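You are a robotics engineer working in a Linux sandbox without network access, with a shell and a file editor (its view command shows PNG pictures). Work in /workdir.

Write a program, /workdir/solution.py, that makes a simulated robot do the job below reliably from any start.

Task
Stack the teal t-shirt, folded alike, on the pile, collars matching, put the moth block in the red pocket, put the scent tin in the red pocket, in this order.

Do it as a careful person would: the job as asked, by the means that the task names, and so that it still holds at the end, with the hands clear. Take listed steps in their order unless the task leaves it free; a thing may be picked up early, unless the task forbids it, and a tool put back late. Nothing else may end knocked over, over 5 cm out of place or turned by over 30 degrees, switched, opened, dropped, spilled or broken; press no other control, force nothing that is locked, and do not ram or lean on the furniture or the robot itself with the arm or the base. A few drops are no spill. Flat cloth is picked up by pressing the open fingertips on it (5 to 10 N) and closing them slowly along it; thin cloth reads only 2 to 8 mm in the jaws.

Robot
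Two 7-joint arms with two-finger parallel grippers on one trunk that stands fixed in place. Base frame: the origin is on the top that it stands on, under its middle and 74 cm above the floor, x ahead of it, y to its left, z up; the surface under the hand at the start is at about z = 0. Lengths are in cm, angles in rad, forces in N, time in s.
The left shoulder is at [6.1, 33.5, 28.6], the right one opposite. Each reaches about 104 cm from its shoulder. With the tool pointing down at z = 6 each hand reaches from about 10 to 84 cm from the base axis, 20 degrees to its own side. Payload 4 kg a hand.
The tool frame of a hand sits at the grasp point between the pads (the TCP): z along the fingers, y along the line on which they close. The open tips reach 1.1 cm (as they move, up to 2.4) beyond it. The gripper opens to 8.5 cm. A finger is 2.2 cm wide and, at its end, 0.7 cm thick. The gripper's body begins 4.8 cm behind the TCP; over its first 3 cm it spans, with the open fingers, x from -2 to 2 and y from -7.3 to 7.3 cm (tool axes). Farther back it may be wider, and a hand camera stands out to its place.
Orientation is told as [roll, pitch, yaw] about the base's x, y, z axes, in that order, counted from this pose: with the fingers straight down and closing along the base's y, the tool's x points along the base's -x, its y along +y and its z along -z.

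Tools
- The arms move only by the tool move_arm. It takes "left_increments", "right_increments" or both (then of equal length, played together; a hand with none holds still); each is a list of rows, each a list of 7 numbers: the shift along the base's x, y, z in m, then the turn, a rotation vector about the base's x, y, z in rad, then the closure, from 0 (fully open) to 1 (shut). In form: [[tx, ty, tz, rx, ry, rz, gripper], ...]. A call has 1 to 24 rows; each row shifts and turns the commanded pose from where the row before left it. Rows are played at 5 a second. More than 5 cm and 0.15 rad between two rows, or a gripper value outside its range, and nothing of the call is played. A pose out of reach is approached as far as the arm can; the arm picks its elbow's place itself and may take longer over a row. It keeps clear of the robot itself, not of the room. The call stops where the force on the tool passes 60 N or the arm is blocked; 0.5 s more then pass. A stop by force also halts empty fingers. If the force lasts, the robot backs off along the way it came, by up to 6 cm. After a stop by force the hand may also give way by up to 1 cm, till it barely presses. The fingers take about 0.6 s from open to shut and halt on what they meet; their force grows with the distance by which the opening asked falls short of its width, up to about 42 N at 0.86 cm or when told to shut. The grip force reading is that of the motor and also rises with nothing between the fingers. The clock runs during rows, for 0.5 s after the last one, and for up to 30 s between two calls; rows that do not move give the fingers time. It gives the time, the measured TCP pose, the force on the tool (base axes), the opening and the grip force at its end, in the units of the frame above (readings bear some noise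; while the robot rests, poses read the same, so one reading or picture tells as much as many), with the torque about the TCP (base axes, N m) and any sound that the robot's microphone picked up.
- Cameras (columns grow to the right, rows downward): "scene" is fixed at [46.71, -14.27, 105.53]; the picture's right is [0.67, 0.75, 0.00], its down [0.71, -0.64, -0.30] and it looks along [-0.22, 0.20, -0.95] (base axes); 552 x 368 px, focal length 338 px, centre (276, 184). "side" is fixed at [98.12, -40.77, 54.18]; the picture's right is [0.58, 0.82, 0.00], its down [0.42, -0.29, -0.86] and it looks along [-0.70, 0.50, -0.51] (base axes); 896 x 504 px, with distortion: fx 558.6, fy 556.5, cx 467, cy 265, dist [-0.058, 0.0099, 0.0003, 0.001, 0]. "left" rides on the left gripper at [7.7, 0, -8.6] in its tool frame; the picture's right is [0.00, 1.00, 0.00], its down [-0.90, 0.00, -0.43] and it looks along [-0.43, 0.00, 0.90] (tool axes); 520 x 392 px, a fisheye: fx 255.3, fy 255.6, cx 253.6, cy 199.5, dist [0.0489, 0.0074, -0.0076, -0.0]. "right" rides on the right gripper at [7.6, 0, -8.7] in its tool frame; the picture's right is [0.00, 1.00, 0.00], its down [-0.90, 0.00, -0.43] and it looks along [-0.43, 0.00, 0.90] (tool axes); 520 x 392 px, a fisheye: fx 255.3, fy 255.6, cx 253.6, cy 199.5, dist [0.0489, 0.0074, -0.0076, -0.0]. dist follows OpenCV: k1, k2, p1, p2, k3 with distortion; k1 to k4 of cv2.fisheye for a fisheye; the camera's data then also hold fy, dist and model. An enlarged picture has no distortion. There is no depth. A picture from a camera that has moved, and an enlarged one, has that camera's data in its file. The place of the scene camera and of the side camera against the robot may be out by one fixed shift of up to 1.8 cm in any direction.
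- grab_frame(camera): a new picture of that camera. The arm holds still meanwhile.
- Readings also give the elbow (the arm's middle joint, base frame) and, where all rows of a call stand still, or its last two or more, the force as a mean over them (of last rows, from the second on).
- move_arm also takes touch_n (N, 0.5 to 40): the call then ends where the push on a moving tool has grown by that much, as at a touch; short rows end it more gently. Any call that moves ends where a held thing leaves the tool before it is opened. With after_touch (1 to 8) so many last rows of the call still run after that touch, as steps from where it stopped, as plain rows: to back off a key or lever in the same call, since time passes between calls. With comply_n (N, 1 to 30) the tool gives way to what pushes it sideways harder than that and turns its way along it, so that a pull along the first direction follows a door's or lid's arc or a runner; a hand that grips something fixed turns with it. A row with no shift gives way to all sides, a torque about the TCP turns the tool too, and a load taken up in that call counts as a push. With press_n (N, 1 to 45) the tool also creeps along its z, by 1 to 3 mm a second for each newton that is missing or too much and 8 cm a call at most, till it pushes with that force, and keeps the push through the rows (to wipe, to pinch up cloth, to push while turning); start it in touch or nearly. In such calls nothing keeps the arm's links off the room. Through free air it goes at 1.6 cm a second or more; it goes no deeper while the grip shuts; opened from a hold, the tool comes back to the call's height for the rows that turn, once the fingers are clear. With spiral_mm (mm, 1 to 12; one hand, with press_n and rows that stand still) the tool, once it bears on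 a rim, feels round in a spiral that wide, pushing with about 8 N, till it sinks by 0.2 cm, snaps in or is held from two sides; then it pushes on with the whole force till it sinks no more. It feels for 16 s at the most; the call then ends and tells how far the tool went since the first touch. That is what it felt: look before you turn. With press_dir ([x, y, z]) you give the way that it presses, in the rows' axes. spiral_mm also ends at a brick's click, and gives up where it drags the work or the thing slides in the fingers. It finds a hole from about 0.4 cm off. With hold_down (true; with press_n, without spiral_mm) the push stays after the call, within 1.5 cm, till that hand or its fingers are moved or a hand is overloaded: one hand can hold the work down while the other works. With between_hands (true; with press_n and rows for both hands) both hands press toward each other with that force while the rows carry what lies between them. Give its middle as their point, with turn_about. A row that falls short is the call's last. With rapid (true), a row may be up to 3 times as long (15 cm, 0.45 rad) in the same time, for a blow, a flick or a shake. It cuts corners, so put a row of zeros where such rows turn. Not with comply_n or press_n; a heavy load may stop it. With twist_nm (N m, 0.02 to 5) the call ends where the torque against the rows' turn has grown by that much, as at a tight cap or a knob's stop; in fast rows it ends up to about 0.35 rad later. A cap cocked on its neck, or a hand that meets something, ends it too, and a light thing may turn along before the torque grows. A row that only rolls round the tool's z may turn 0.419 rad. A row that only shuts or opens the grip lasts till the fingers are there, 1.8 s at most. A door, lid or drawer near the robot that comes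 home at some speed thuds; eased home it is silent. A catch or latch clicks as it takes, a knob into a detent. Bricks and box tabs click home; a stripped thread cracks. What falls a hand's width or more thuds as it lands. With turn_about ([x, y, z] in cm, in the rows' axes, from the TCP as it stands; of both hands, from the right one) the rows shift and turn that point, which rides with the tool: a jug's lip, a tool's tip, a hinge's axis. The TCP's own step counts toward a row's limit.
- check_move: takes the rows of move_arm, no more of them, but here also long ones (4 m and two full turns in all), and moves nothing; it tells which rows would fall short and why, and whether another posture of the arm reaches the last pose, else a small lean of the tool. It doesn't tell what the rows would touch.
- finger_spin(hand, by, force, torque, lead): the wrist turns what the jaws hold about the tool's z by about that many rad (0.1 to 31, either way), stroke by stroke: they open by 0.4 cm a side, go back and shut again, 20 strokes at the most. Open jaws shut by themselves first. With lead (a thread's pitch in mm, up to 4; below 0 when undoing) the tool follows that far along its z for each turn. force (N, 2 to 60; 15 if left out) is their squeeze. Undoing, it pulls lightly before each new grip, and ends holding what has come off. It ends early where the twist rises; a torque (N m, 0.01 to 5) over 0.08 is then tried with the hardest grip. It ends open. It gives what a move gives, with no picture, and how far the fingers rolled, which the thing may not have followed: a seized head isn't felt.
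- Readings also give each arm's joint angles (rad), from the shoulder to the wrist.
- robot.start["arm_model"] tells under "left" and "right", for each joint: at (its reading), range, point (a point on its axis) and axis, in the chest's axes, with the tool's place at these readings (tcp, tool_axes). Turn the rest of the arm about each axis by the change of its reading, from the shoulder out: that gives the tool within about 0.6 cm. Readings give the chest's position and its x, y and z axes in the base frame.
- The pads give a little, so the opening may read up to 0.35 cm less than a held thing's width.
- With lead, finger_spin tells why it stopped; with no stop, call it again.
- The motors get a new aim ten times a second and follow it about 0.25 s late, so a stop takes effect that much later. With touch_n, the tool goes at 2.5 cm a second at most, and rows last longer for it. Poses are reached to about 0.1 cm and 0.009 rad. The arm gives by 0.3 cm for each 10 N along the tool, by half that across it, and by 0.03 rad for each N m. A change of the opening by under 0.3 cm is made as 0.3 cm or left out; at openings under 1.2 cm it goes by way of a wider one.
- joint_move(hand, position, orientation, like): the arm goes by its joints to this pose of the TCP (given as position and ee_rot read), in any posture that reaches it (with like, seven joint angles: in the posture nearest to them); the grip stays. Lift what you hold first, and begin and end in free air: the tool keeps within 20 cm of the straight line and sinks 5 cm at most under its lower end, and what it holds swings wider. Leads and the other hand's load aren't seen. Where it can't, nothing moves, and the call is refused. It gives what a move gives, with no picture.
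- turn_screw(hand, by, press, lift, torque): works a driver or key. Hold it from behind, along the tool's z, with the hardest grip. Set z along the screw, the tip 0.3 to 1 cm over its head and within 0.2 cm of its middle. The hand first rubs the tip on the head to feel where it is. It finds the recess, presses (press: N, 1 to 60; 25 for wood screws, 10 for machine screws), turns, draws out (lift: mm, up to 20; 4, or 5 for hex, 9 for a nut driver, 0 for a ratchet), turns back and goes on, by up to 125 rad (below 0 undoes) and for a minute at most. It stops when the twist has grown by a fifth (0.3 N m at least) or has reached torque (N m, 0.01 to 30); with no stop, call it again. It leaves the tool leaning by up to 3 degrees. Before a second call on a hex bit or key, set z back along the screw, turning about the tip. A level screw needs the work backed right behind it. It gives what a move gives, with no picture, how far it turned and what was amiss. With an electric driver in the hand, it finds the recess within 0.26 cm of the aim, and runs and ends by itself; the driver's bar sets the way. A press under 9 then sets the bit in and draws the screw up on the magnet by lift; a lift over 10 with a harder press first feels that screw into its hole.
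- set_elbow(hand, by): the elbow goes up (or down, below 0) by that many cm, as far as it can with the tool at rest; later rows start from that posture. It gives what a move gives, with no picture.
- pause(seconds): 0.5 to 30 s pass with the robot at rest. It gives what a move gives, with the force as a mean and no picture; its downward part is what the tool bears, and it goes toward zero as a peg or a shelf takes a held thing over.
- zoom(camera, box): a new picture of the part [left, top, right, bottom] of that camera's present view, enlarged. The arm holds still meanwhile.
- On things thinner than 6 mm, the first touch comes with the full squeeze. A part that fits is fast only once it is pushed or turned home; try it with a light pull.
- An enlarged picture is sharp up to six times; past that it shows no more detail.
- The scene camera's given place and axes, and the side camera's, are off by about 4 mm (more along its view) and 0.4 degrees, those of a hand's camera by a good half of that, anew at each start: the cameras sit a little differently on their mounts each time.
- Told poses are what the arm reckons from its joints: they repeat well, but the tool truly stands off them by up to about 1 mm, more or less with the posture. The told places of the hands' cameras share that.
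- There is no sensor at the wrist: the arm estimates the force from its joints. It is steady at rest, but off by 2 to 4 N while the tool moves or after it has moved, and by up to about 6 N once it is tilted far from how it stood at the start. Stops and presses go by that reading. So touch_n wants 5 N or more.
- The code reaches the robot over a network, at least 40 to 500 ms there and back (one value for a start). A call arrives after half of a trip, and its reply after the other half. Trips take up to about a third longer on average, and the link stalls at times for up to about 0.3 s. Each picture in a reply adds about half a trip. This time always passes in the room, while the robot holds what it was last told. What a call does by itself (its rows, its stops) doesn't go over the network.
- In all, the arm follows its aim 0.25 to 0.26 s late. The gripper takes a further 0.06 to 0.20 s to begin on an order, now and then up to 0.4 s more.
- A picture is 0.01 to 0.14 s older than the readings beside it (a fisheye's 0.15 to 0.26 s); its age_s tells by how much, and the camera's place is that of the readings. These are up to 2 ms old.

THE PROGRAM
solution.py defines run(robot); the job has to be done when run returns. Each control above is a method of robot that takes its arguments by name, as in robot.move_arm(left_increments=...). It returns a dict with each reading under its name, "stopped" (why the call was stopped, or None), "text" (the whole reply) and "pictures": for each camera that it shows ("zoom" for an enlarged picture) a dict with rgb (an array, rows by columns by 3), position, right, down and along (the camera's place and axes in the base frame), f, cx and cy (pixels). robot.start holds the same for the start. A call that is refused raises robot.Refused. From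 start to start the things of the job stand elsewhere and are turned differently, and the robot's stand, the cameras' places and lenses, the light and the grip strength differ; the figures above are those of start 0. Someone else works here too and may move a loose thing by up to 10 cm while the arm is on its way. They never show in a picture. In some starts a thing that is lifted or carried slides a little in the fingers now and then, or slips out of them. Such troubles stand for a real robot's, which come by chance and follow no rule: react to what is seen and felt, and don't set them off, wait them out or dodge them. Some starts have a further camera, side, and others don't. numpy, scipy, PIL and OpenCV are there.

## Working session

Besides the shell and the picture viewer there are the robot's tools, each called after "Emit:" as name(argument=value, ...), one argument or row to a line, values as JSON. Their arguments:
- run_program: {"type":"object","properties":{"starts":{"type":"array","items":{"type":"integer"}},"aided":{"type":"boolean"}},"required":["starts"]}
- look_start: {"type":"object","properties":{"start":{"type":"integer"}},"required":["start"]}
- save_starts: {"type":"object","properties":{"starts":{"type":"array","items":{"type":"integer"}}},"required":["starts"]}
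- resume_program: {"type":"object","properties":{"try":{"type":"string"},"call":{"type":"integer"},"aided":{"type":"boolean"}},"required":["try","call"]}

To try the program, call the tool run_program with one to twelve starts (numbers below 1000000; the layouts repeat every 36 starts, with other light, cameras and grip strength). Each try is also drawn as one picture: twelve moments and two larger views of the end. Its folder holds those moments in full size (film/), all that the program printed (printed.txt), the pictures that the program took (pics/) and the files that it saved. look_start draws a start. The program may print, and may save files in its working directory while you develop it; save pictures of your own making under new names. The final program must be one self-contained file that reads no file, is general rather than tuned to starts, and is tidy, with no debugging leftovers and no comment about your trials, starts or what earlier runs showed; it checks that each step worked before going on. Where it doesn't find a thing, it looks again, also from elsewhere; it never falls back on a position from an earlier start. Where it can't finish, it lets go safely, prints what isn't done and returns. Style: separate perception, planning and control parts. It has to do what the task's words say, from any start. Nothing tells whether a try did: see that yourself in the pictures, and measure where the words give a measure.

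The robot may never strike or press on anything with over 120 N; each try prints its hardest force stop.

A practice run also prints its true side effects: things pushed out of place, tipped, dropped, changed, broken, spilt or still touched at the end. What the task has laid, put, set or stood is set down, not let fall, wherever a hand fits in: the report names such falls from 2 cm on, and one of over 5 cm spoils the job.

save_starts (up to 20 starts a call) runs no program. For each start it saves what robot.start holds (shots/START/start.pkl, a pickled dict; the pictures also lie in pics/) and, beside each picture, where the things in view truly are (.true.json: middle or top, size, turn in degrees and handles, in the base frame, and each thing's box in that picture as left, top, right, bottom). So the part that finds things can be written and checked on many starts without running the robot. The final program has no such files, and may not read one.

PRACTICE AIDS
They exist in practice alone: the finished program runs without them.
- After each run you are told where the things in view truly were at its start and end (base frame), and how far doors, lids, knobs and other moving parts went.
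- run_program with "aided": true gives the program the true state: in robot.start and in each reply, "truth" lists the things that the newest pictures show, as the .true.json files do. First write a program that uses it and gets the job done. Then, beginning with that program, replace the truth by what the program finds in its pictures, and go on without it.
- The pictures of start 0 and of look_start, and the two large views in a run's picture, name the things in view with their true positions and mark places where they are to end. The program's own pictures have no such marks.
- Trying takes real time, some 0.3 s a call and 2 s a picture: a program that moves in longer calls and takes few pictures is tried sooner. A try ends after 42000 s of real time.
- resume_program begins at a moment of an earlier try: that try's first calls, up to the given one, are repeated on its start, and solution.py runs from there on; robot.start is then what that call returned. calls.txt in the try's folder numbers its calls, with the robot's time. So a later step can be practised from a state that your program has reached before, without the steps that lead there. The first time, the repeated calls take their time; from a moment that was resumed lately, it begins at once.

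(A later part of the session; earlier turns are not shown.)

```bash
cd /workdir; cat src/0_head.py src/1_perception.py
```

```text
"""Fold the teal t-shirt onto the pile, then put the moth block and the scent tin in the red pocket.

The shirt is shaken out by its cuffs, laid face down by its hem, folded in at both sides and
doubled over with the collar on top. Then it is lifted by its fold and trailed onto the pile.
Lengths are in cm and angles in rad, in the robot's base frame.
"""
from contextlib import suppress
from dataclasses import dataclass, field, replace

import cv2
import numpy as np
from scipy.optimize import least_squares
from scipy.spatial.transform import Rotation

HANDS = ('left', 'right')
SIDE = {'left': 1, 'right': -1}
OTHER = {'left': 'right', 'right': 'left'}
SHOULDER = {'left': np.array([6.0, 33.5, 28.6]), 'right': np.array([6.0, -33.5, 28.6])}
UPPER_ARM, FOREARM, WRIST_TO_TIP, TCP_TO_TIP = 42.1, 31.4, 33.35, 2.4
ARM_RADIUS, WRIST_TURN, FULL_GAP = 4.6, 2.88, 8.5
KNUCKLE_HEIGHT, KNUCKLE_SPAN = 9.0, 11.8

SHIRT_LENGTH, CUFF_SPAN, HEM_SPAN, SLEEVE_STATION = 43.5, 40.3, 30.9, 28.0
SHIRT_SHAPE = ((-4.5, 15), (0, 16), (21, 16), (23, 20.5), (31, 22), (36, 18), (SHIRT_LENGTH, 6))
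PILE_LENGTH, PILE_WIDTH, PILE_TOP = 22.9, 18.9, 4.8
POCKET_SIZE, POCKET_RIM, POCKET_FLOOR = (26.8, 6.8), 3.6, 0.6
TRAY_SIZE = (28.3, 32.0)
DISH_SIZE, DISH_FLOOR = (19.0, 8.5), 0.4


class Trouble(Exception):
    """A step did not go as planned."""


def unit(direction):
    return np.stack([np.cos(direction), np.sin(direction)], -1)


def angle(vector):
    return np.arctan2(vector[..., 1], vector[..., 0])


def wrap(turn, period=2 * np.pi):
    return (turn + period / 2) % period - period / 2


def perp(vector):
    return np.stack([-vector[..., 1], vector[..., 0]], -1)


def norm(vector):
    return np.linalg.norm(vector, axis=-1)


@dataclass
class Frame:
    """A place on the table with a direction: `along` it, and `across` to its left."""
    origin: np.ndarray
    yaw: float
    length: float = 0.0
    width: float = 0.0

    @property
    def along(self):
        return unit(self.yaw)

    @property
    def across(self):
        return perp(self.along)

    def at(self, along, across=0.0):
        return self.origin + along * self.along + across * self.across

    def local(self, points):
        offset = points - self.origin
        return np.stack([offset @ self.along, offset @ self.across], -1)

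    def distance(self, points):
        """How far points lie outside the rectangle centred on the origin (negative inside)."""
        over = np.abs(self.local(points)) - [self.length / 2, self.width / 2]
        return norm(np.maximum(over, 0)) + np.minimum(over.max(-1), 0)


@dataclass(frozen=True)
class Item:
    name: str
    colour: str
    length: float
    width: float
    height: float
    is_round: bool
    label_width: float


BLOCK = Item('moth block', 'brick', 5.0, 3.0, 2.2, False, 0.0)
TIN = Item('scent tin', 'purple', 3.6, 3.6, 2.4, True, 1.0)


# ----------------------------------------------------------------------------- perception

MAP_CORNER, MAP_SIZE, MAP_SCALE = np.array([-5.0, -85.0]), (95, 165), 5

COLOURS = {
    'teal': lambda r, g, b: (g - r > 0.2 * (g + r) + 0.015) & (b < 1.45 * g),
    'yellow': lambda r, g, b: (g > 0.82 * r) & (g < 1.15 * r) & (b < 0.68 * g) & (g > 0.45),
    'orange': lambda r, g, b: (g > 0.52 * r) & (g < 0.72 * r) & (b < 0.48 * r) & (r > 0.55),
    'red': lambda r, g, b: (g < 0.56 * r) & (np.abs(g - b) < 0.15 * r) & (r > 0.2),
    'brick': lambda r, g, b: (b * r > g * (g + 0.12 * r)) & (g > 0.42 * r) & (g < 0.84 * r) & (b < g) & (r > 0.2),
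    'purple': lambda r, g, b: (b > 1.25 * g) & (r > 1.08 * g) & (b > 0.85 * r) & (b > 0.2),
    'table': lambda r, g, b: (r < 1.2 * b) & (r > 0.6 * b) & (np.abs(2 * g - r - b) < 0.2 * g) & (g > 0.45),
    'dark': lambda r, g, b: (np.maximum(g, b) < 0.36) & (np.abs(g - r) < 0.05),
}


def cell_points(cells):
    return MAP_CORNER + np.asarray(cells, float) / MAP_SCALE


def point_cells(points):
    cells = np.rint((points - MAP_CORNER) * MAP_SCALE).astype(int)
    return tuple(np.clip(cells, 0, np.array(MAP_SIZE) * MAP_SCALE - 1).T)


def morph(mask, operation, size):
    disc = cv2.getStructuringElement(cv2.MORPH_ELLIPSE, (int(size * MAP_SCALE) | 1,) * 2)
    return cv2.morphologyEx(mask.astype(np.uint8), operation, disc) > 0


def outlines(mask, least_area):
    """The outlines of a map's patches as points on the table, largest first."""
    found = cv2.findContours(mask.astype(np.uint8), cv2.RETR_EXTERNAL, cv2.CHAIN_APPROX_NONE)[0]
    found = sorted(found, key=cv2.contourArea, reverse=True)
    return [cell_points(c[:, 0, ::-1]) for c in found if cv2.contourArea(c) > least_area * MAP_SCALE ** 2]


def area(outline):
    return cv2.contourArea(outline.astype(np.float32))


def bounding_frame(outline, near_yaw=None):
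    """The smallest rectangle round an outline, pointing along its length or nearest to `near_yaw`."""
    centre, (first, second), degrees = cv2.minAreaRect(outline.astype(np.float32))
    yaw = np.radians(degrees)
    if near_yaw is None:
        yaw = wrap(yaw if first > second else yaw + np.pi / 2, np.pi)
    else:
        yaw = near_yaw + wrap(yaw - near_yaw, np.pi / 2)
    return Frame(np.array(centre), yaw, np.ptp(outline @ unit(yaw)), np.ptp(outline @ perp(unit(yaw))))


class View:
    """A picture of a hand's fisheye camera, with its colours balanced so that the table is white."""

    def __init__(self, picture):
        self.origin = np.array(picture['position'], float)
        self.axes = np.array([picture[key] for key in ('right', 'down', 'along')], float)
        self.focal = np.array([picture['f'], picture['fy']])
        self.centre = np.array([picture['cx'], picture['cy']]) - 0.5
        self.lens = np.array([1.0, *picture['dist']])[::-1]
        rgb = np.asarray(picture['rgb'], np.float32)
        samples = rgb.reshape(-1, 3)[::7]
        high = samples.max(1)
        pale = samples[(samples.min(1) > 0.68 * high) & (high > 110)]
        white = np.median(pale, 0) if len(pale) > 200 else np.full(3, 200, np.float32)
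        self.rgb = cv2.GaussianBlur(rgb / white, (3, 3), 0.6)
        self.maps = {}

    def pixels(self, points):
        local = (points - self.origin) @ self.axes.T
        radius = norm(local[..., :2]) + 1e-9
        off_axis = np.arctan2(radius, local[..., 2])
        bent = np.where(off_axis < 1.12, off_axis * np.polyval(self.lens, off_axis ** 2), 100.0)
        return self.centre + self.focal * local[..., :2] * (bent / radius)[..., None]

    def onto(self, points, z):
        """Where points in space seem to lie on the level plane at height z."""
        rays = points - self.origin
        return self.origin[:2] + rays[..., :2] * ((z - self.origin[2]) / rays[..., 2:])

    def map(self, z):
        """The picture redrawn as seen from straight above, true for things at height z."""
        if z not in self.maps:
            cells = np.moveaxis(np.indices(np.array(MAP_SIZE) * MAP_SCALE), 0, -1)
            points = np.dstack([cell_points(cells), np.full(cells.shape[:2], z)])
            where = self.pixels(points).astype(np.float32)
            self.maps[z] = cv2.remap(self.rgb, where[..., 0], where[..., 1], cv2.INTER_LINEAR)
        return self.maps[z]

    def mask(self, colour, z):
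        return COLOURS[colour](*np.moveaxis(self.map(z), -1, 0))

    def hidden(self, z):
        """What lies outside the picture or behind a gripper."""
        return morph(morph(self.mask('dark', z), cv2.MORPH_OPEN, 1.5), cv2.MORPH_DILATE, 1.0)

    def sees_whole(self, outline, z):
        return self.hidden(z)[point_cells(outline)].sum() < 5


def find_table_edge(view, axis):
    """Where the table ends ahead (axis 0) or to the left (axis 1), as far as this view shows."""
    top = morph(view.mask('table', 0.0) | view.mask('teal', 0.0), cv2.MORPH_CLOSE, 1.5)
    outline = outlines(morph(top, cv2.MORPH_OPEN, 3.0), 100)[0]
    sideways = outline[:, 1 - axis] - view.origin[1 - axis]
    bands = [outline[np.abs(sideways - offset) < 1, axis] for offset in range(-16, 17, 4)]
    return float(np.median([band.max() for band in bands if len(band)]))


def find_pile(view):
    """The top shirt of the pile, pointing from its collar, at the robot's end, to its fold."""
    z = PILE_TOP - 0.6
    red, _, blue = np.moveaxis(view.map(z), -1, 0)
    orange = view.mask('orange', z)
    core = morph(orange, cv2.MORPH_OPEN, 6.0)
    if not core.any():
        return None
    paleness = blue / (red + 1e-6)
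    for limit in np.percentile(paleness[core], (40, 15, 3)) + 0.06:
        mask = morph(orange & (paleness < limit), cv2.MORPH_CLOSE, 0.6)
        body = morph(morph(mask, cv2.MORPH_OPEN, 5.0), cv2.MORPH_DILATE, 2.5)
        for outline in outlines(morph(mask & body, cv2.MORPH_OPEN, 1.0), 200):
            pile = bounding_frame(outline)
            if 19 < pile.length < 25 and 15 < pile.width < 21 and area(outline) > 0.8 * pile.length * pile.width:
                return Frame(pile.at(-0.3), pile.yaw, PILE_LENGTH, PILE_WIDTH)
    return None


def find_pocket(view):
    red = view.mask('red', POCKET_RIM)
    for outline in outlines(morph(red, cv2.MORPH_CLOSE, 7.0), 80):
        pocket = bounding_frame(outline)
        if abs(pocket.length - POCKET_SIZE[0]) < 3.5 and abs(pocket.width - POCKET_SIZE[1]) < 2.5:
            return pocket
    return None


def find_pocket_by_end(view, near_yaw):
    """The pocket, from a view that shows no more than its far part."""
    for outline in outlines(morph(view.mask('red', POCKET_RIM), cv2.MORPH_CLOSE, 7.0), 60):
        part = bounding_frame(outline, near_yaw)
        end = part.at(part.length / 2)
        if abs(part.width - POCKET_SIZE[1]) < 2 and not view.hidden(POCKET_RIM)[point_cells(end + part.along)]:
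            return Frame(end - POCKET_SIZE[0] / 2 * part.along, part.yaw, *POCKET_SIZE)
    return None


def solid_points(item, place, floor):
    """Points whose hull is the item, standing at `place` on a surface at height `floor`."""
    if item.is_round:
        ring = place.origin + item.width / 2 * unit(np.linspace(0, 2 * np.pi, 24, endpoint=False))
    else:
        ring = np.array([place.at(a * item.length / 2, b * item.width / 2) for a in (-1, 1) for b in (-1, 1)])
    return np.vstack([np.c_[ring, np.full(len(ring), z)] for z in (floor, floor + item.height)])


def find_item(view, item, floor, allowed):
    """The item's place, found by fitting its solid shape to patches of its colour where `allowed`."""
    z = floor + item.height / 2
    directions = unit(np.linspace(0, 2 * np.pi, 24, endpoint=False))
    mask = morph(morph(view.mask(item.colour, z), cv2.MORPH_OPEN, 0.6), cv2.MORPH_CLOSE, item.label_width)
    mask &= morph(morph(mask, cv2.MORPH_OPEN, 1.8), cv2.MORPH_DILATE, 1.0)
    best, least_error = None, 0.45
    for outline in outlines(mask, 0.5 * item.length * item.width):
        rough = bounding_frame(outline)
        if rough.length > 2.5 * item.length or not allowed(rough.origin) or not view.sees_whole(outline, z):
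            continue
        extents = (outline @ directions.T).max(0)

        def misfit(guess):
            shape = view.onto(solid_points(item, Frame(guess[:2], guess[2]), floor), z)
            return (shape @ directions.T).max(0) + guess[3] - extents

        for turn in (0.0, np.pi / 2):
            fit = least_squares(misfit, [*rough.origin, rough.yaw + turn, 0.0],
                                bounds=([-np.inf] * 3 + [-0.4], [np.inf] * 3 + [0.3]))
            error = np.sqrt(np.mean(fit.fun ** 2))
            if error < least_error:
                best, least_error = Frame(fit.x[:2], fit.x[2], item.length, item.width), error
    return best


def shirt_mask(view, z):
    return morph(view.mask('teal', z), cv2.MORPH_OPEN, 0.5)


def find_shirt(view, z):
    """The teal shirt's outline, with its yellow print counted in."""
    teal = shirt_mask(view, z)
    printed = morph(view.mask('yellow', z), cv2.MORPH_OPEN, 1.0) & morph(teal, cv2.MORPH_DILATE, 6.0)
    found = outlines(teal | (morph(teal | printed, cv2.MORPH_CLOSE, 1.5) & morph(printed, cv2.MORPH_DILATE, 2.0)), 80)
    return found[0] if found else None


def shows_front(view, outline, z):
    """Whether the print on the shirt's front lies on top."""
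    inside = np.zeros(view.map(z).shape[:2], np.uint8)
    cv2.fillPoly(inside, [np.stack(point_cells(outline)[::-1], -1).astype(np.int32)], 1)
    return (view.mask('yellow', z) & (inside > 0)).sum() > 18 * MAP_SCALE ** 2


def find_tips(outline, hem, loose_side):
    """Two tips to shake the shirt out by, each pointing into the cloth.

    They are the sleeves if the hem is known, else the tip that hung lowest and the one farthest from it."""
    if hem:
        points = [corner_of(outline, hem, 1, side) for side in SIDE.values()]
    else:
        spans = norm(outline[:, None] - outline[None])
        first = np.argmax(outline @ loose_side + 0.3 * spans.max(1))
        points = outline[[first, spans[first].argmax()]]
    tips = [Frame(point, angle(outline[norm(outline - point) < 3.0].mean(0) - point)) for point in points]
    return sorted(tips, key=lambda tip: tip.origin.sum())


def fit_edge(points):
    """Offset, slope and scatter of a nearly level run of points (position, height)."""
    slope, offset = np.polyfit(points[:, 0], points[:, 1], 1)
    misses = np.abs(points[:, 1] - offset - slope * points[:, 0])
    kept = points[misses <= np.percentile(misses, 80)]
    slope, offset = np.polyfit(kept[:, 0], kept[:, 1], 1)
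    return offset, slope, misses.std()


def side_edges(outline, frame, first, last):
    """The left and right edges of the outline between two stations along a frame."""
    local = frame.local(outline)
    stations = np.arange(first, last, 0.5)
    cuts = [(station, local[np.abs(local[:, 0] - station) < 0.3, 1]) for station in stations]
    cuts = [(station, cut.max(), cut.min()) for station, cut in cuts if len(cut)]
    return np.array(cuts).reshape(-1, 3)


def find_hem(outline, near_yaw, depth):
    """The straight end of a lying shirt whose sides run straight for `depth`, pointing to its collar."""
    hem = Frame(outline.mean(0), near_yaw)
    for _ in range(3):
        local = hem.local(outline)
        edges = side_edges(outline, hem, local[:, 0].min() + 4, local[:, 0].min() + depth)
        if len(edges) < 10:
            return None
        offset, slope, _ = fit_edge(np.c_[edges[:, 0], edges[:, 1:].mean(1)])
        hem = Frame(hem.at(0, offset), hem.yaw + np.arctan(slope), width=np.median(edges[:, 1] - edges[:, 2]))
    local = hem.local(outline)
    end = local[(local[:, 0] < local[:, 0].min() + 5) & (np.abs(local[:, 1]) < hem.width / 2 - 2.5)]
    if len(end) < 20 or np.ptp(end[:, 1]) < hem.width - 7:
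        return None
    offset, slope, scatter = fit_edge(end[:, ::-1])
    if abs(slope) > 0.25 or scatter > 0.7:
        return None
    return Frame(hem.at(offset), hem.yaw, local[:, 0].max() - offset, hem.width)


def find_open_hem(outline):
    """The hem of a shirt that lies mostly open, whichever way round: the straight end that fits best."""
    best, least_misfit = None, 3.2
    for yaw in np.arange(0, 2 * np.pi, 0.4):
        hem = find_hem(outline, yaw, 13)
        if hem and 28 < hem.width < 35:
            along, across = hem.local(outline).T
            beyond = np.maximum(np.abs(across) - np.interp(along, *zip(*SHIRT_SHAPE)), 0).mean()
            span = norm(corner_of(outline, hem, -1, 1) - corner_of(outline, hem, -1, -1))
            misfit = abs(span - HEM_SPAN) + 3 * beyond
            if misfit < least_misfit:
                best, least_misfit = hem, misfit
    return best


def find_packet(outline, near_yaw):
    """The doubled shirt, pointing from its collar's tips to its fold."""
    fold = find_hem(outline, near_yaw + np.pi, 17)
    return fold and replace(fold, origin=fold.at(fold.length), yaw=fold.yaw - np.pi)


def extreme_point(outline, direction):
    return outline[np.argmax(outline @ unit(direction))]


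def corner_of(outline, frame, end, side):
    """The corner at the frame's back (end -1) or front (end 1), on its left (side 1) or right."""
    return extreme_point(outline, frame.yaw + side * (np.pi / 2 - end * 0.65))


def find_fault(view, pile):
    """What is wrong with the way that the shirt lies on the pile, if anything."""
    z = PILE_TOP + 0.8
    outline = find_shirt(view, z)
    if outline is None:
        return 'it is not on the pile'
    local = pile.local(outline)
    overhang = np.array([-local.min(0), local.max(0)]) - [pile.length / 2, pile.width / 2]
    if np.abs(overhang).max() > 2.5 or np.abs(overhang.sum(0)).max() > 2.5:
        return 'its edges do not match those of the pile'
    edges = np.abs(side_edges(outline, pile, -7, 9)[:, 1:])
    box = bounding_frame(outline)
    if (edges.max(0) - np.median(edges, 0)).max() > 2.0 or area(outline) < 0.8 * box.length * box.width:
        return 'it is not square'
    if not shows_front(view, outline, z):
        return 'its front is not on top'
    return None


def still_there(view, outline, point, z):
    """Whether the cloth round a point still lies as its outline says."""
    offsets = np.stack(np.meshgrid(*[np.arange(-3, 3.1, 0.5)] * 2), -1).reshape(-1, 2)
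    probes = point + offsets[norm(offsets) <= 3]
    depth = np.array([cv2.pointPolygonTest(outline.astype(np.float32), tuple(p.tolist()), True) for p in probes])
    cells = point_cells(probes)
    telling = (np.abs(depth) > 0.9) & ~view.hidden(z)[cells]
    return not telling.any() or np.mean((shirt_mask(view, z)[cells] != (depth > 0))[telling]) < 0.2
```

```bash
cd /workdir; cat src/2_planning.py
```

```text
# ------------------------------------------------------------------------------- planning

LEANS = np.array(sorted(np.arange(-1.0, 1.4, 0.02), key=abs))
UPRIGHT = np.zeros(2)
MAST = Frame(np.array([2.0, 0.0]), 0.0, 4.2, 4.2)
SLANT = 0.6


@dataclass(frozen=True)
class SideFold:
    """How far from the shirt's middle each hand turns it over, how far the sleeve goes towards
    the hem, how high the hands let go, and how far each strokes the cloth as it does."""
    side: int
    mirror: dict
    hemward: float
    end_height: float
    sweep: dict


FIRST_FOLD = SideFold(-1, {'right': 8.8, 'left': 8.9}, 1.2, 1.1, {'right': 3.0, 'left': 5.0})
SECOND_FOLD = SideFold(1, {'right': 9.3, 'left': 9.8}, 0.0, 2.4, {'right': 1.5, 'left': 3.0})


@dataclass
class Pose:
    """A hand: where its shut fingertips are, the heading of its camera side, the lean of its
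    fingers (a level vector as long as the angle, pointing where the tips do) and its opening."""
    xy: np.ndarray
    z: float
    heading: float
    lean: np.ndarray = field(default_factory=lambda: UPRIGHT)
    gap: float = 0.0

    def but(self, **changes):
        return replace(self, **changes)

    def moved(self, shift=0.0, rise=0.0, **changes):
        return replace(self, xy=self.xy + shift, z=self.z + rise, **changes)

    def towards(self, other, share):
        return Pose(**{key: value + (getattr(other, key) - value) * share for key, value in vars(self).items()})

    @property
    def rotation(self):
        return leaning(self.lean) * Rotation.from_euler('z', self.heading + np.pi)

    @property
    def tcp(self):
        return np.r_[self.xy, self.z] + TCP_TO_TIP * self.rotation.apply([0, 0, 1])


@dataclass
class Pinch:
    """An open hand on the cloth, and its slide while it shuts, which keeps one finger in place."""
    pose: Pose
    slide: np.ndarray


@dataclass
class Table:
    far: float
    left: float
    obstacles: list

    def room(self, points):
        """How far points are from obstacles; cloth may lie somewhat nearer to the table's edges."""
        edges = [self.far + 2 - points[..., 0], self.left + 2 - points[..., 1]]
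        return np.min(edges + [obstacle.distance(points) for obstacle in self.obstacles], 0)


def leaning(lean):
    return Rotation.from_rotvec([lean[1], -lean[0], 0])


def bearing(hand, xy):
    return angle(xy - SHOULDER[hand][:2])


def within_reach(hand, xy, z, lean):
    """Whether the arm, with its elbow up, reaches these fingertip places with room to spare."""
    tilt = norm(lean)
    level = np.sinc(tilt / np.pi)[..., None] * lean
    out = xy - WRIST_TO_TIP * level - SHOULDER[hand][:2]
    up = z + WRIST_TO_TIP * np.cos(tilt) - SHOULDER[hand][2]
    radius = norm(out) + 1e-6
    span = np.hypot(radius, up)
    bend = np.arccos(np.clip((span ** 2 + FOREARM ** 2 - UPPER_ARM ** 2) / (2 * span * FOREARM), -1, 1))
    pitch = np.arctan2(up, radius) - bend
    wrist = np.cos(pitch) * (out * level).sum(-1) / radius - np.sin(pitch) * np.cos(tilt)
    return (span > 26.3) & (span < 71.5) & (radius > 14) & (wrist > np.cos(1.9))


def least_lean(hand, xy, z, axis, base=UPRIGHT):
    """The smallest lean along `axis`, on top of `base`, that brings a place within reach."""
    fits = within_reach(hand, xy[..., None, :], z, base + LEANS[:, None] * axis[..., None, :])
    return np.where(fits.any(-1), LEANS[fits.argmax(-1)], np.inf)


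def reaching(hand, pose, axis=None):
    """The pose with as much more lean as the arm needs (along `axis` if that serves, else outward),
    and turned no farther than the wrist can."""
    for way in ([] if axis is None else [axis]) + [unit(bearing(hand, pose.xy))]:
        amount = least_lean(hand, pose.xy, pose.z, way, pose.lean)
        if np.isfinite(amount):
            lean = pose.lean + amount * way
            out = bearing(hand, pose.xy - WRIST_TO_TIP * np.sinc(norm(lean) / np.pi) * lean)
            return pose.but(lean=lean, heading=np.clip(pose.heading, out - WRIST_TURN, out + WRIST_TURN))
    raise Trouble(f'the {hand} hand cannot reach {np.round(pose.xy)}')


def kept_apart(poses, ways, span=KNUCKLE_SPAN):
    """Both hands, leaning their fingertips inward along `ways` till their knuckles clear each other."""
    for _ in range(12):
        left, right = (poses[hand].xy - KNUCKLE_HEIGHT * poses[hand].lean for hand in HANDS)
        if norm(left - right) > span:
            break
        poses = {hand: reaching(hand, pose.but(lean=pose.lean + 0.03 * ways[hand])) for hand, pose in poses.items()}
    return poses


def look_pose(hand, xy, z):
    return reaching(hand, Pose(np.asarray(xy, float) - [5, 0], z, 0.0, np.array([0.12, 0]), FULL_GAP))


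def plan_pinch(hand, anchor, inward, gap, near_heading):
    """A pinch with one finger on `anchor` and the other closing on it in the direction `inward`.

    The hand leans only about its closing line, so that both fingertips bear on the table."""
    heading = near_heading + wrap(inward + np.pi / 2 - near_heading, np.pi)
    heading = bearing(hand, anchor) + wrap(heading - bearing(hand, anchor))
    pose = Pose(anchor - unit(inward) * gap / 2, 0.5, heading, gap=gap)
    return Pinch(reaching(hand, pose, unit(heading)), unit(inward) * (gap / 2 - 0.25))


def plan_tip_pinches(right, left):
    """Pinches just inside two tips of a heap, closing along the line between them where the arms allow."""
    line = angle(left.origin - right.origin)
    pinches = {}
    for hand, tip, depth in (('right', right, 1.8), ('left', left, 2.2)):
        point = tip.at(depth)
        heading = line - np.pi / 2 if within_reach(hand, point, 0.5, UPRIGHT) else bearing(hand, point)
        pinches[hand] = plan_plain_pinch(hand, point, heading, tip.along)
    return pinches


def plan_plain_pinch(hand, point, heading, inward):
    pose = reaching(hand, Pose(point - 0.3 * inward, 0.5, heading, gap=4.0), unit(heading))
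    return Pinch(pose, 0.6 * inward)


def plan_single_pinch(outline, table, favoured):
    """One hand and its pinch at an end of the cloth, towards the `favoured` side and clear of other things."""
    offsets = outline - outline.mean(0)
    inward = -offsets / norm(offsets)[:, None]
    points = outline + 1.8 * inward
    best = np.argmax(3 * np.minimum(table.room(points), 4) + 0.3 * norm(offsets) + offsets @ favoured)
    hand = 'left' if points[best, 1] > -20 else 'right'
    return {hand: plan_plain_pinch(hand, points[best], bearing(hand, points[best]), inward[best])}


def plan_hem_pinches(outline, hem, is_face_up):
    """Pinches at the hem's corners, the way round that lays the shirt on its face."""
    facing = wrap(hem.yaw + np.pi * is_face_up)
    if abs(facing) > 2.2:
        raise Trouble('the hem cannot be taken that way round')
    pinches = {}
    for hand in HANDS:
        side = SIDE[OTHER[hand] if is_face_up else hand]
        anchor = corner_of(outline, hem, -1, side) + 2.2 * hem.along - 1.6 * side * hem.across
        pinches[hand] = plan_pinch(hand, anchor, hem.yaw, 3.2, facing - np.copysign(np.pi / 2, facing))
    return pinches


def plan_side_pinches(outline, shirt, side):
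    """The right hand takes the hem's corner on this side of the shirt, the left hand the sleeve."""
    inward = shirt.yaw - side * np.pi / 2
    corner = corner_of(outline, shirt, -1, side) + 2.2 * shirt.along + 2.2 * unit(inward)
    sleeve = side_edges(outline, shirt, SLEEVE_STATION - 1, SLEEVE_STATION + 1.1)[:, 1 if side > 0 else 2]
    reach = np.abs(sleeve).mean()
    return {'right': plan_pinch('right', corner, inward, 3.4, shirt.yaw),
            'left': plan_pinch('left', shirt.at(SLEEVE_STATION, side * (reach - 2.6)), inward, 3.8, shirt.yaw)}


def plan_shoulder_pinches(outline, strip):
    """Pinches that close slantwise on the two shoulders of the folded strip."""
    pinches = {}
    for hand, side in SIDE.items():
        outward = strip.yaw + side * SLANT
        anchor = corner_of(outline, strip, 1, side) - 2.7 * unit(outward) - 0.9 * side * strip.across
        pinches[hand] = plan_pinch(hand, anchor, outward + np.pi, 4.2, outward + side * np.pi / 2)
    poses = {hand: pinch.pose for hand, pinch in pinches.items()}
    poses = kept_apart(poses, {hand: -unit(pose.heading) for hand, pose in poses.items()}, KNUCKLE_SPAN + 2.1)
    return {hand: Pinch(poses[hand], pinches[hand].slide) for hand in HANDS}


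def plan_fold_pinches(outline, packet, bite):
    pinches = {}
    for hand, side in SIDE.items():
        anchor = corner_of(outline, packet, 1, side) - bite * packet.along - 1.8 * side * packet.across
        pinches[hand] = plan_pinch(hand, anchor, packet.yaw + np.pi, bite + 2.0, packet.yaw + side * np.pi / 2)
    return pinches


def abreast(held, middle, facing, span, z, turn):
    """Both hands side by side, facing one way, each turned by `turn` from its pose in `held`."""
    return {hand: reaching(hand, Pose(middle + side * span / 2 * perp(unit(facing)), z, held[hand].heading + turn))
            for hand, side in SIDE.items()}


def stance(held):
    """The middle of two hands, the way that they face, and their span."""
    line = held['left'].xy - held['right'].xy
    return (held['left'].xy + held['right'].xy) / 2, angle(perp(-line)), norm(line)


def plan_approach(above):
    """Higher poses from which the hands close in on their places, with room for each arm to swing there."""
    _, facing, span = stance(above)
    poses = {}
    for hand, pose in above.items():
        crossing = np.clip(-SIDE[hand] * pose.xy[1] - 12, 0, 14)
        aside = max(9 - span / 2, 0) * perp(unit(facing)) + [0, crossing]
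        poses[hand] = reaching(hand, pose.moved(SIDE[hand] * aside, 8.0))
    return poses


def choose_lane(table):
    """The right end of a clear lane across the table."""
    x = min(table.far - 25, 46.0)
    shirt_end = np.array([[x - 13, 8], [x + 4, 8], [x + 18, 11]])
    y = next((y for y in range(-12, 20) if table.room(shirt_end + [0, y]).min() > 5), 0)
    return np.array([x, y], float)


def plan_hoist(held, place, span, z):
    """Lift the shirt and hold it over a place, across the lane, with the left hand farther out."""
    middle, facing, width = stance(held)
    turn = -np.pi / 2 - facing
    return [{hand: reaching(hand, pose.but(z=10.0)) for hand, pose in held.items()},
            abreast(held, (middle + place) / 2, facing + 0.3 * turn, (width + span) / 2, z - 2, 0.3 * turn),
            abreast(held, place, -np.pi / 2, span, z, turn)]


def plan_drag(held, shift):
    """Draw the hanging shirt leftward along the lane while letting it down."""
    middle, facing, span = stance(held)
    stops = [abreast(held, middle + [0, 0.12 * shift], facing, span, held['left'].z - 7, 0),
             abreast(held, middle + [0, shift], facing, min(span - 1, 38), 3, 0)]
    stops[-1]['right'] = reaching('right', stops[-1]['right'].but(lean=np.array([0, 0.35])))
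    return stops


def plan_trail(hand, held, table):
    """Lift the shirt clear with one hand and trail it out leftward along the lane."""
    first = choose_lane(table) + [-6, 4]
    last = np.array([first[0], min(first[1] + (54 if hand == 'left' else 42), table.left - 5)])
    stops = ((held.xy, 46), (first, 55), (0.93 * first + 0.07 * last, 46), (0.1 * first + 0.9 * last, 4), (last, 1.5))
    return [{hand: reaching(hand, Pose(xy, z, bearing(hand, xy)))} for xy, z in stops]


def arm_line(hand, xy, z, lean):
    """Points along the arm, from its shoulder to the hand, with the elbow up."""
    tilt = norm(lean)
    tip = np.c_[xy, np.full(len(xy), z)]
    wrist = tip + WRIST_TO_TIP * np.c_[-np.sinc(tilt / np.pi)[:, None] * lean, np.cos(tilt)]
    span = norm(wrist - SHOULDER[hand])[:, None]
    out = (wrist - SHOULDER[hand]) / span
    up = np.array([0, 0, 1]) - out[:, 2:] * out
    part = (span ** 2 + UPPER_ARM ** 2 - FOREARM ** 2) / (2 * span)
    elbow = SHOULDER[hand] + part * out + np.sqrt(np.maximum(UPPER_ARM ** 2 - part ** 2, 0)) * up / norm(up)[:, None]
    joints = [np.broadcast_to(SHOULDER[hand], tip.shape), elbow, wrist, (wrist + tip) / 2]
    return np.stack([a + (b - a) * share for a, b in zip(joints, joints[1:]) for share in np.linspace(0, 1, 7)], 1)


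def arm_gap(left, right):
    return norm(left[:, :, None] - right[:, None]).min((1, 2)) - 2 * ARM_RADIUS


def if_feasible(table, plan, *arguments):
    """The two pinches that `plan` gives, if they are in reach and clear of each other and of other things."""
    try:
        pinches = plan(*arguments)
    except Trouble:
        return None
    poses = {hand: pinches[hand].pose for hand in HANDS}
    gap = arm_gap(*(arm_line(hand, pose.xy[None], 3.0, pose.lean[None]) for hand, pose in poses.items()))[0]
    room = min(table.room(pose.xy) for pose in poses.values())
    return pinches if gap > 0 and room > 3.2 and stance(poses)[2] > 17 else None


def strain(grips):
    """How awkward it is for both hands to be at their places at once, each leaning along its axis."""
    cost, lines = 0.0, {}
    for hand, (xy, axis) in grips.items():
        lean = np.clip(least_lean(hand, xy, 0.5, axis), -1.5, 1.5)
        cost += lean ** 2 + 0.5 * np.maximum(15.5 - norm(xy - SHOULDER[OTHER[hand]][:2]), 0) ** 2
        lines[hand] = arm_line(hand, xy, 3.0, lean[:, None] * axis)
    mast = np.min([MAST.distance(line[..., :2]).min(1) for line in lines.values()], 0) - ARM_RADIUS
    return cost + 0.02 * np.maximum(5 - np.minimum(arm_gap(*lines.values()), mast), 0) ** 2


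def choose_folding_site(table):
    """Where the hem's middle is to lie, and the shirt's direction: in the clear and in easy reach."""
    grid = np.meshgrid(np.arange(16, 38.0), np.arange(-8, 28.0), np.arange(0, 0.75, 0.1))
    x, y, yaw = (values.ravel() for values in grid)
    sites = Frame(np.c_[x, y], yaw)
    room = np.min([table.room(sites.at(a, share * np.interp(a, *zip(*SHIRT_SHAPE))))
                   for a in np.linspace(SHIRT_SHAPE[0][0], SHIRT_LENGTH, 13) for share in np.linspace(-1, 1, 7)], 0)
    clear = room > min(3.0, room.max() - 1.0)
    sites, room = Frame(sites.origin[clear], yaw[clear]), room[clear]
    cost = np.maximum(3.5 - room, 0) ** 2 - 0.002 * np.minimum(room, 6)
    cost += 0.1 * (sites.yaw - 0.3) ** 2 + 1e-4 * (sites.origin[:, 1] - 2) ** 2
    hem = {hand: sites.at(-1, side * 14.5) for hand, side in SIDE.items()}
    cost += 0.3 * strain({hand: (xy, unit(bearing(hand, xy))) for hand, xy in hem.items()})
    for side in SIDE.values():
        cost += strain({'right': (sites.at(2, side * 15), sites.along),
                        'left': (sites.at(SLEEVE_STATION, side * 19.5), sites.along)})
    cost += strain({hand: (sites.at(40.5, side * 8.5), perp(unit(sites.yaw + side * SLANT)))
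                    for hand, side in SIDE.items()})
    cost += 3 * np.maximum(sites.yaw + np.pi / 2 - SLANT - bearing('left', sites.at(-3, 9)) - 2.6, 0) ** 2
    best = cost.argmin()
    return Frame(sites.origin[best], sites.yaw[best])


def plan_lay_flat(held, hem, site):
    """Lift the shirt by its hem, turn it to the site and draw it back, so that it trails out flat."""
    middle, facing, span = stance(held)
    turn = wrap(site.yaw - facing)
    above = (middle + 12 * hem.along) * 0.6 + site.at(46) * 0.4
    lift = [abreast(held, middle + 8 * hem.along, facing, span, 18, 0),
            abreast(held, above, facing + turn / 2, span + 0.5, 44, turn / 2),
            abreast(held, site.at(48), site.yaw, span + 1, 45, turn)]
    lay = [abreast(held, site.at(station), site.yaw, span + stretch, z, turn)
           for station, z, stretch in ((44, 38, 1), (26, 20, 1), (6, 3, 0.5), (2, 0.7, 0))]
    return lift, lay


def plan_side_fold(held, shirt, fold):
    """Arcs that turn one side of the shirt over.

    The shoulders are folded a little narrower than the hem, since they spread again while the shirt hangs."""
    hemward = {'right': 0.0, 'left': fold.hemward}
    stops = []
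    for phase in np.linspace(0, np.pi, 7)[1:]:
        stops.append({})
        for hand, pose in held.items():
            radius = fold.side * shirt.local(pose.xy)[1] - fold.mirror[hand]
            shift = -(fold.side * radius * shirt.across + hemward[hand] / 2 * shirt.along) * (1 - np.cos(phase))
            rise = max(0.8 * radius, 2.5) * np.sin(phase) + fold.end_height * phase / np.pi
            stops[-1][hand] = reaching(hand, pose.moved(shift, rise))
    return stops


def sweeping(hand, pose, way, sweep, lift=0.0):
    """A release in which the hand opens towards the cloth's free edge and strokes the pinched tuck flat."""
    return [reaching(hand, pose.moved(way * shift, lift + rise, gap=5.0))
            for shift, rise in ((2.3, 0), (2.3 + sweep, 0.3), (3.0 + sweep, 7))]


def plan_fold_release(hand, pose, frame):
    """As the fingers open they rise clear of the packet, the more so if they lean, lest they drag it along."""
    dip = 2.5 * abs(pose.lean @ frame.along) + 1.1 * abs(pose.lean @ frame.across)
    return sweeping(hand, pose, frame.along, 2.0, 0.8 + dip)


def by_shoulders(held, middle, facing, z, bend):
    """Both hands at the shoulders of the folded strip, turned so that the cloth leaves them untwisted.

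    `bend` goes from -1 (the strip lies behind them) by 0 (it hangs) to 1 (it lies ahead)."""
    span = stance(held)[2] + 0.6 + 1.4 * max(bend, 0)
    poses = {}
    for hand, side in SIDE.items():
        xy = middle + side * span / 2 * perp(unit(facing))
        heading = facing + side * (np.pi / 2 - bend * SLANT)
        hanging = SLANT * unit(facing - side * np.pi / 2)
        lying = UPRIGHT if bend > 0 else held[hand].lean
        poses[hand] = reaching(hand, Pose(xy, z, heading, hanging + abs(bend) * (lying - hanging)))
    return kept_apart(poses, {hand: -side * perp(unit(facing)) for hand, side in SIDE.items()})


def plan_doubling(held, strip):
    """Carry the shoulders over to the hem's end, so that the strip doubles into a packet as long as the pile."""
    start, across = strip.local(stance(held)[0])
    fold = strip.length - PILE_LENGTH - 0.9
    end = fold - PILE_LENGTH + strip.length - start - 2.4
    top = 0.85 * (start - fold)
    skew = wrap(stance(held)[1] - strip.yaw)
    stops = ((start - 2, 6, -0.7), (start - 9, 0.7 * top, -0.3), (fold + 1, top, 0), (fold - 7, 0.75 * top, 0.3),
             (end + 2.5, 5.0, 0.8), (end, 1.4, 1))
    return [by_shoulders(held, strip.at(station, across), strip.yaw - bend * skew, z, bend)
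            for station, z, bend in stops]


def by_fold(held, packet, frame, station, z):
    """Both hands as they hold the packet's fold, brought to a station along a frame."""
    grip = packet.local(stance(held)[0])[0]
    poses = {}
    for hand, side in SIDE.items():
        along, across = packet.local(held[hand].xy)
        xy = frame.at(station + along - grip, across + 0.3 * side)
        poses[hand] = reaching(hand, Pose(xy, z, frame.yaw + side * np.pi / 2))
    return poses


def plan_packet_lift(held, packet):
    hang = packet.local(stance(held)[0])[0]
    return [by_fold(held, packet, packet, hang - back, z)
            for back, z in ((1.5, 5), (7, 13), (10, hang + PILE_TOP + 3))]


def plan_stacking(held, packet, pile):
    """Hang the packet before the pile's collar end, then trail it out towards the far edge."""
    hang = packet.local(stance(held)[0])[0]
    collar_end = replace(pile, origin=pile.at(0.5 - packet.length / 2, -0.1))
    stops = ((-3.5, hang + 2.5), (-1, hang - 1.2), (4.5, hang - 4), (hang - 6, 6.5), (hang - 2.5, 3.2), (hang, 2.0))
    return [by_fold(held, packet, collar_end, station, PILE_TOP + z) for station, z in stops]


def plan_pats(pile):
    """Straight down and up again with the open fingertips, all over the stacked shirt."""
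    poses = []
    for side in SIDE.values():
        for station in (8.8, 4.8, 0.8, -3.2, -7.7)[::side]:
            down = Pose(pile.at(station, side * 4.2), PILE_TOP + 0.7, pile.yaw, gap=5.0)
            up = reaching('right', down.moved(rise=4.8), pile.along)
            poses += [up, up, down.but(lean=up.lean), down.but(lean=up.lean), up, up]
    return poses


def plan_collar_pinch(outline, pile):
    """The right hand on the stacked shirt's collar, where the hem does not lie under it."""
    tip = pile.local(corner_of(outline, pile, -1, -0.4))
    point = pile.at(*np.clip(tip + [3.0, 0], [-9, -7], [9, 7]))
    return {'right': plan_plain_pinch('right', point, pile.yaw, pile.across)}


def choose_stations(pocket, taken):
    """Places along the pocket, those first that are well clear of what already lies in it."""
    return sorted((3.0, -6.0, 7.5), key=lambda at: -min([6.0] + [norm(pocket.at(at) - xy) for xy in taken]))


def plan_grasp(item, place, floor):
    """The right hand round an item, closing along its length and leaning as little as it can."""
    outward = bearing('right', place.origin)
    headings = outward + (np.array([0, 0.3, -0.3, 0.6, -0.6]) if item.is_round
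                          else wrap(place.yaw + np.array([1, -1]) * np.pi / 2 - outward))
    leans = least_lean('right', np.tile(place.origin, (len(headings), 1)), 1.0, unit(headings))
    best = np.argmin(np.abs(leans) + 0.05 * np.abs(headings - outward))
    if not np.isfinite(leans[best]):
        raise Trouble(f'the {item.name} is out of reach')
    z = floor + 0.3 + 1.1 * abs(np.sin(leans[best]))
    return Pose(place.origin, z, headings[best], leans[best] * unit(headings[best]), item.length + 2.0)


def plan_delivery(held, floor, pocket, pile, station):
    """The way from a grasp to just over the pocket, entering by its near end, and the pose to let go in."""
    away = pocket.across * -np.sign(pocket.local(pile.origin)[1])
    lean = held.lean @ unit(held.heading)
    heading = angle(away if lean < 0.05 else -away)
    down = Pose(pocket.at(station), held.z - floor + POCKET_FLOOR, heading, lean * unit(heading), held.gap)
    low, high = held.but(z=held.z + 2.5), down.moved(rise=POCKET_RIM + 1.0)
    gate = high.but(xy=pocket.at(-pocket.length / 2 - 6))
    way = [low.towards(gate, share).but(z=high.z) for share in np.linspace(0.25, 1, 4)]
    return [reaching('right', pose) for pose in [low, *way, high]], down
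```

```bash
cd /workdir; cat src/3_control.py; 
```

```text
# -------------------------------------------------------------------------------- control

class Arms:
    """Moves the two hands through poses and reads what they feel and see."""

    def __init__(self, robot):
        self.robot = robot
        self.reading = robot.start
        self.gap = {hand: self.width(hand) for hand in HANDS}
        self.pinched = {}

    def width(self, hand):
        return self.reading[f'{hand}_grip_width']

    def pose(self, hand):
        rotation = Rotation.from_euler('xyz', self.reading[f'{hand}_ee_rot'])
        fingers = rotation.apply([0, 0, -1])
        lean = fingers[:2] / np.sinc(np.arccos(np.clip(-fingers[2], -1, 1)) / np.pi)
        tip = np.array(self.reading[f'{hand}_position']) + TCP_TO_TIP * fingers
        heading = angle((leaning(lean).inv() * rotation).apply([-1, 0, 0]))
        by_wrist = bearing(hand, tip[:2]) - SIDE[hand] * self.reading[f'{hand}_joint angles'][6]
        return Pose(tip[:2], tip[2], by_wrist + wrap(heading - by_wrist), lean, self.gap[hand])

    def poses(self):
        return {hand: self.pose(hand) for hand in HANDS}

    def look(self, hand):
        return View(self.robot.grab_frame(camera=hand)['pictures'][hand])

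    def swing(self, hand, pose):
        """Takes an empty hand through free air to a pose, with its elbow up."""
        out = bearing(hand, pose.xy - WRIST_TO_TIP * pose.lean)
        posture = [-SIDE[hand] * out, 0.4, 0, 1.6, 0, 0.9, -SIDE[hand] * (pose.heading - out)]
        try:
            self.reading = self.robot.joint_move(hand=hand, position=pose.tcp.tolist(),
                                                 orientation=pose.rotation.as_euler('xyz').tolist(),
                                                 like=[float(joint) for joint in posture])
        except self.robot.Refused:
            self.follow({hand: pose})

    @staticmethod
    def rows_between(start, goal, step, count):
        """Equally many rows for each hand, at least `count` and none longer than `step`."""
        while True:
            rows = {}
            for hand in start:
                path = [start[hand].towards(goal[hand], share) for share in np.linspace(0, 1, count + 1)]
                rows[hand] = np.array([[*(b.tcp - a.tcp) / 100, *(b.rotation * a.rotation.inv()).as_rotvec(),
                                        np.clip(1 - b.gap / FULL_GAP, 0, 1)] for a, b in zip(path, path[1:])])
            every = np.vstack(list(rows.values()))
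            turning = max(abs(goal[hand].heading - start[hand].heading) for hand in start) / count
            excess = max(norm(every[:, :3]).max() * 100 / step, norm(every[:, 3:6]).max() / 0.148, turning)
            if excess <= 1:
                return rows
            count = max(count + 1, int(count * excess))

    def follow(self, *stops, step=4.9, counts=(), **options):
        """Moves one or both hands through stops; `counts` are the least rows for the first legs."""
        now = {hand: self.pose(hand) for hand in stops[0]}
        rows = {hand: [] for hand in now}
        for index, stop in enumerate(stops):
            leg = self.rows_between(now, stop, step, counts[index] if index < len(counts) else 1)
            for hand in rows:
                rows[hand] += leg[hand].tolist()
            now = stop
        for first in range(0, len(next(iter(rows.values()))), 24):
            self.reading = self.robot.move_arm(
                **{f'{hand}_increments': rows[hand][first:first + 24] for hand in rows}, **options)
            self.gap.update({hand: pose.gap for hand, pose in now.items()})
            if self.reading['stopped']:
                if 'touch_n' not in options:
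                    raise Trouble(f'a move was stopped: {self.reading["stopped"]}')
                return

    def miss(self, goals):
        """How far the hands are from where they should be."""
        return max(norm(self.pose(hand).tcp - goal.tcp) for hand, goal in goals.items())

    def rise(self, z, hands=HANDS):
        low = {hand: reaching(hand, self.pose(hand).but(z=z)) for hand in hands if self.pose(hand).z < z - 1}
        if low:
            self.follow(low)

    def holds_cloth(self, hand):
        return self.gap[hand] == 0 and self.width(hand) > 0.08

    def pinch(self, pinches, surface):
        """Lowers the open fingertips onto the cloth and shuts them along it under a light push."""
        empty = pinches
        for attempt in range(3):
            down = {hand: pinch.pose.moved(0.3 * attempt * pinch.slide).but(
                z=surface + 0.7 + 1.1 * np.sin(norm(pinch.pose.lean))) for hand, pinch in empty.items()}
            if attempt:
                self.follow({hand: self.pose(hand).moved(rise=3.0) for hand in down},
                            {hand: pose.moved(rise=3.0) for hand, pose in down.items()})
            self.follow(down)
            if self.miss(down) > 1.2:
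                raise Trouble('the hands did not get to the cloth')
            now = {hand: self.pose(hand) for hand in empty}
            shut = {hand: now[hand].moved(pinch.slide, gap=0.0) for hand, pinch in empty.items()}
            self.follow(now, shut, counts=(4, 5), press_n=7)
            self.pinched = {hand: self.pose(hand) for hand in pinches}
            empty = {hand: pinch for hand, pinch in pinches.items() if not self.holds_cloth(hand)}
            if not empty:
                return self.pinched
        raise Trouble('the fingers caught no cloth')

    def carry(self, stops, **options):
        self.follow(*stops, **options)
        for hand in stops[0]:
            if not self.holds_cloth(hand):
                raise Trouble(f'the {hand} hand has lost the cloth')

    def stretch(self, limit):
        """Draws the hands apart in small steps till the cloth between them is taut."""
        pulls = []
        while len(pulls) < 2 or pulls[-1] < min(pulls) + 1.5 or pulls[-1] < 2.0:
            _, facing, span = stance(self.poses())
            if span > limit:
                return
            leftward = perp(unit(facing))
            self.carry([{hand: reaching(hand, pose.moved(0.4 * SIDE[hand] * leftward))
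                         for hand, pose in self.poses().items()}])
            pulls.append(np.mean([-SIDE[hand] * (self.reading[f'{hand}_ft_force'][:2] @ leftward) for hand in HANDS]))

    def release(self, paths):
        self.follow(*(dict(zip(paths, poses)) for poses in zip(*paths.values())), counts=(3, 2))

    def let_go(self):
        """Lowers whatever the hands still hold, opens them and lifts them clear, as far as they can go."""
        for hand, pose in self.poses().items():
            if pose.gap < self.width(hand) - 0.08 and pose.z > 2.5:
                with suppress(Trouble):
                    self.follow({hand: reaching(hand, pose.but(z=1.0))}, touch_n=10)
        with suppress(Trouble):
            self.follow({hand: pose.but(gap=min(max(self.width(hand) + 1.5, 5.0), FULL_GAP))
                         for hand, pose in self.poses().items()}, counts=(3,))
        with suppress(Trouble):
            self.rise(16)
```

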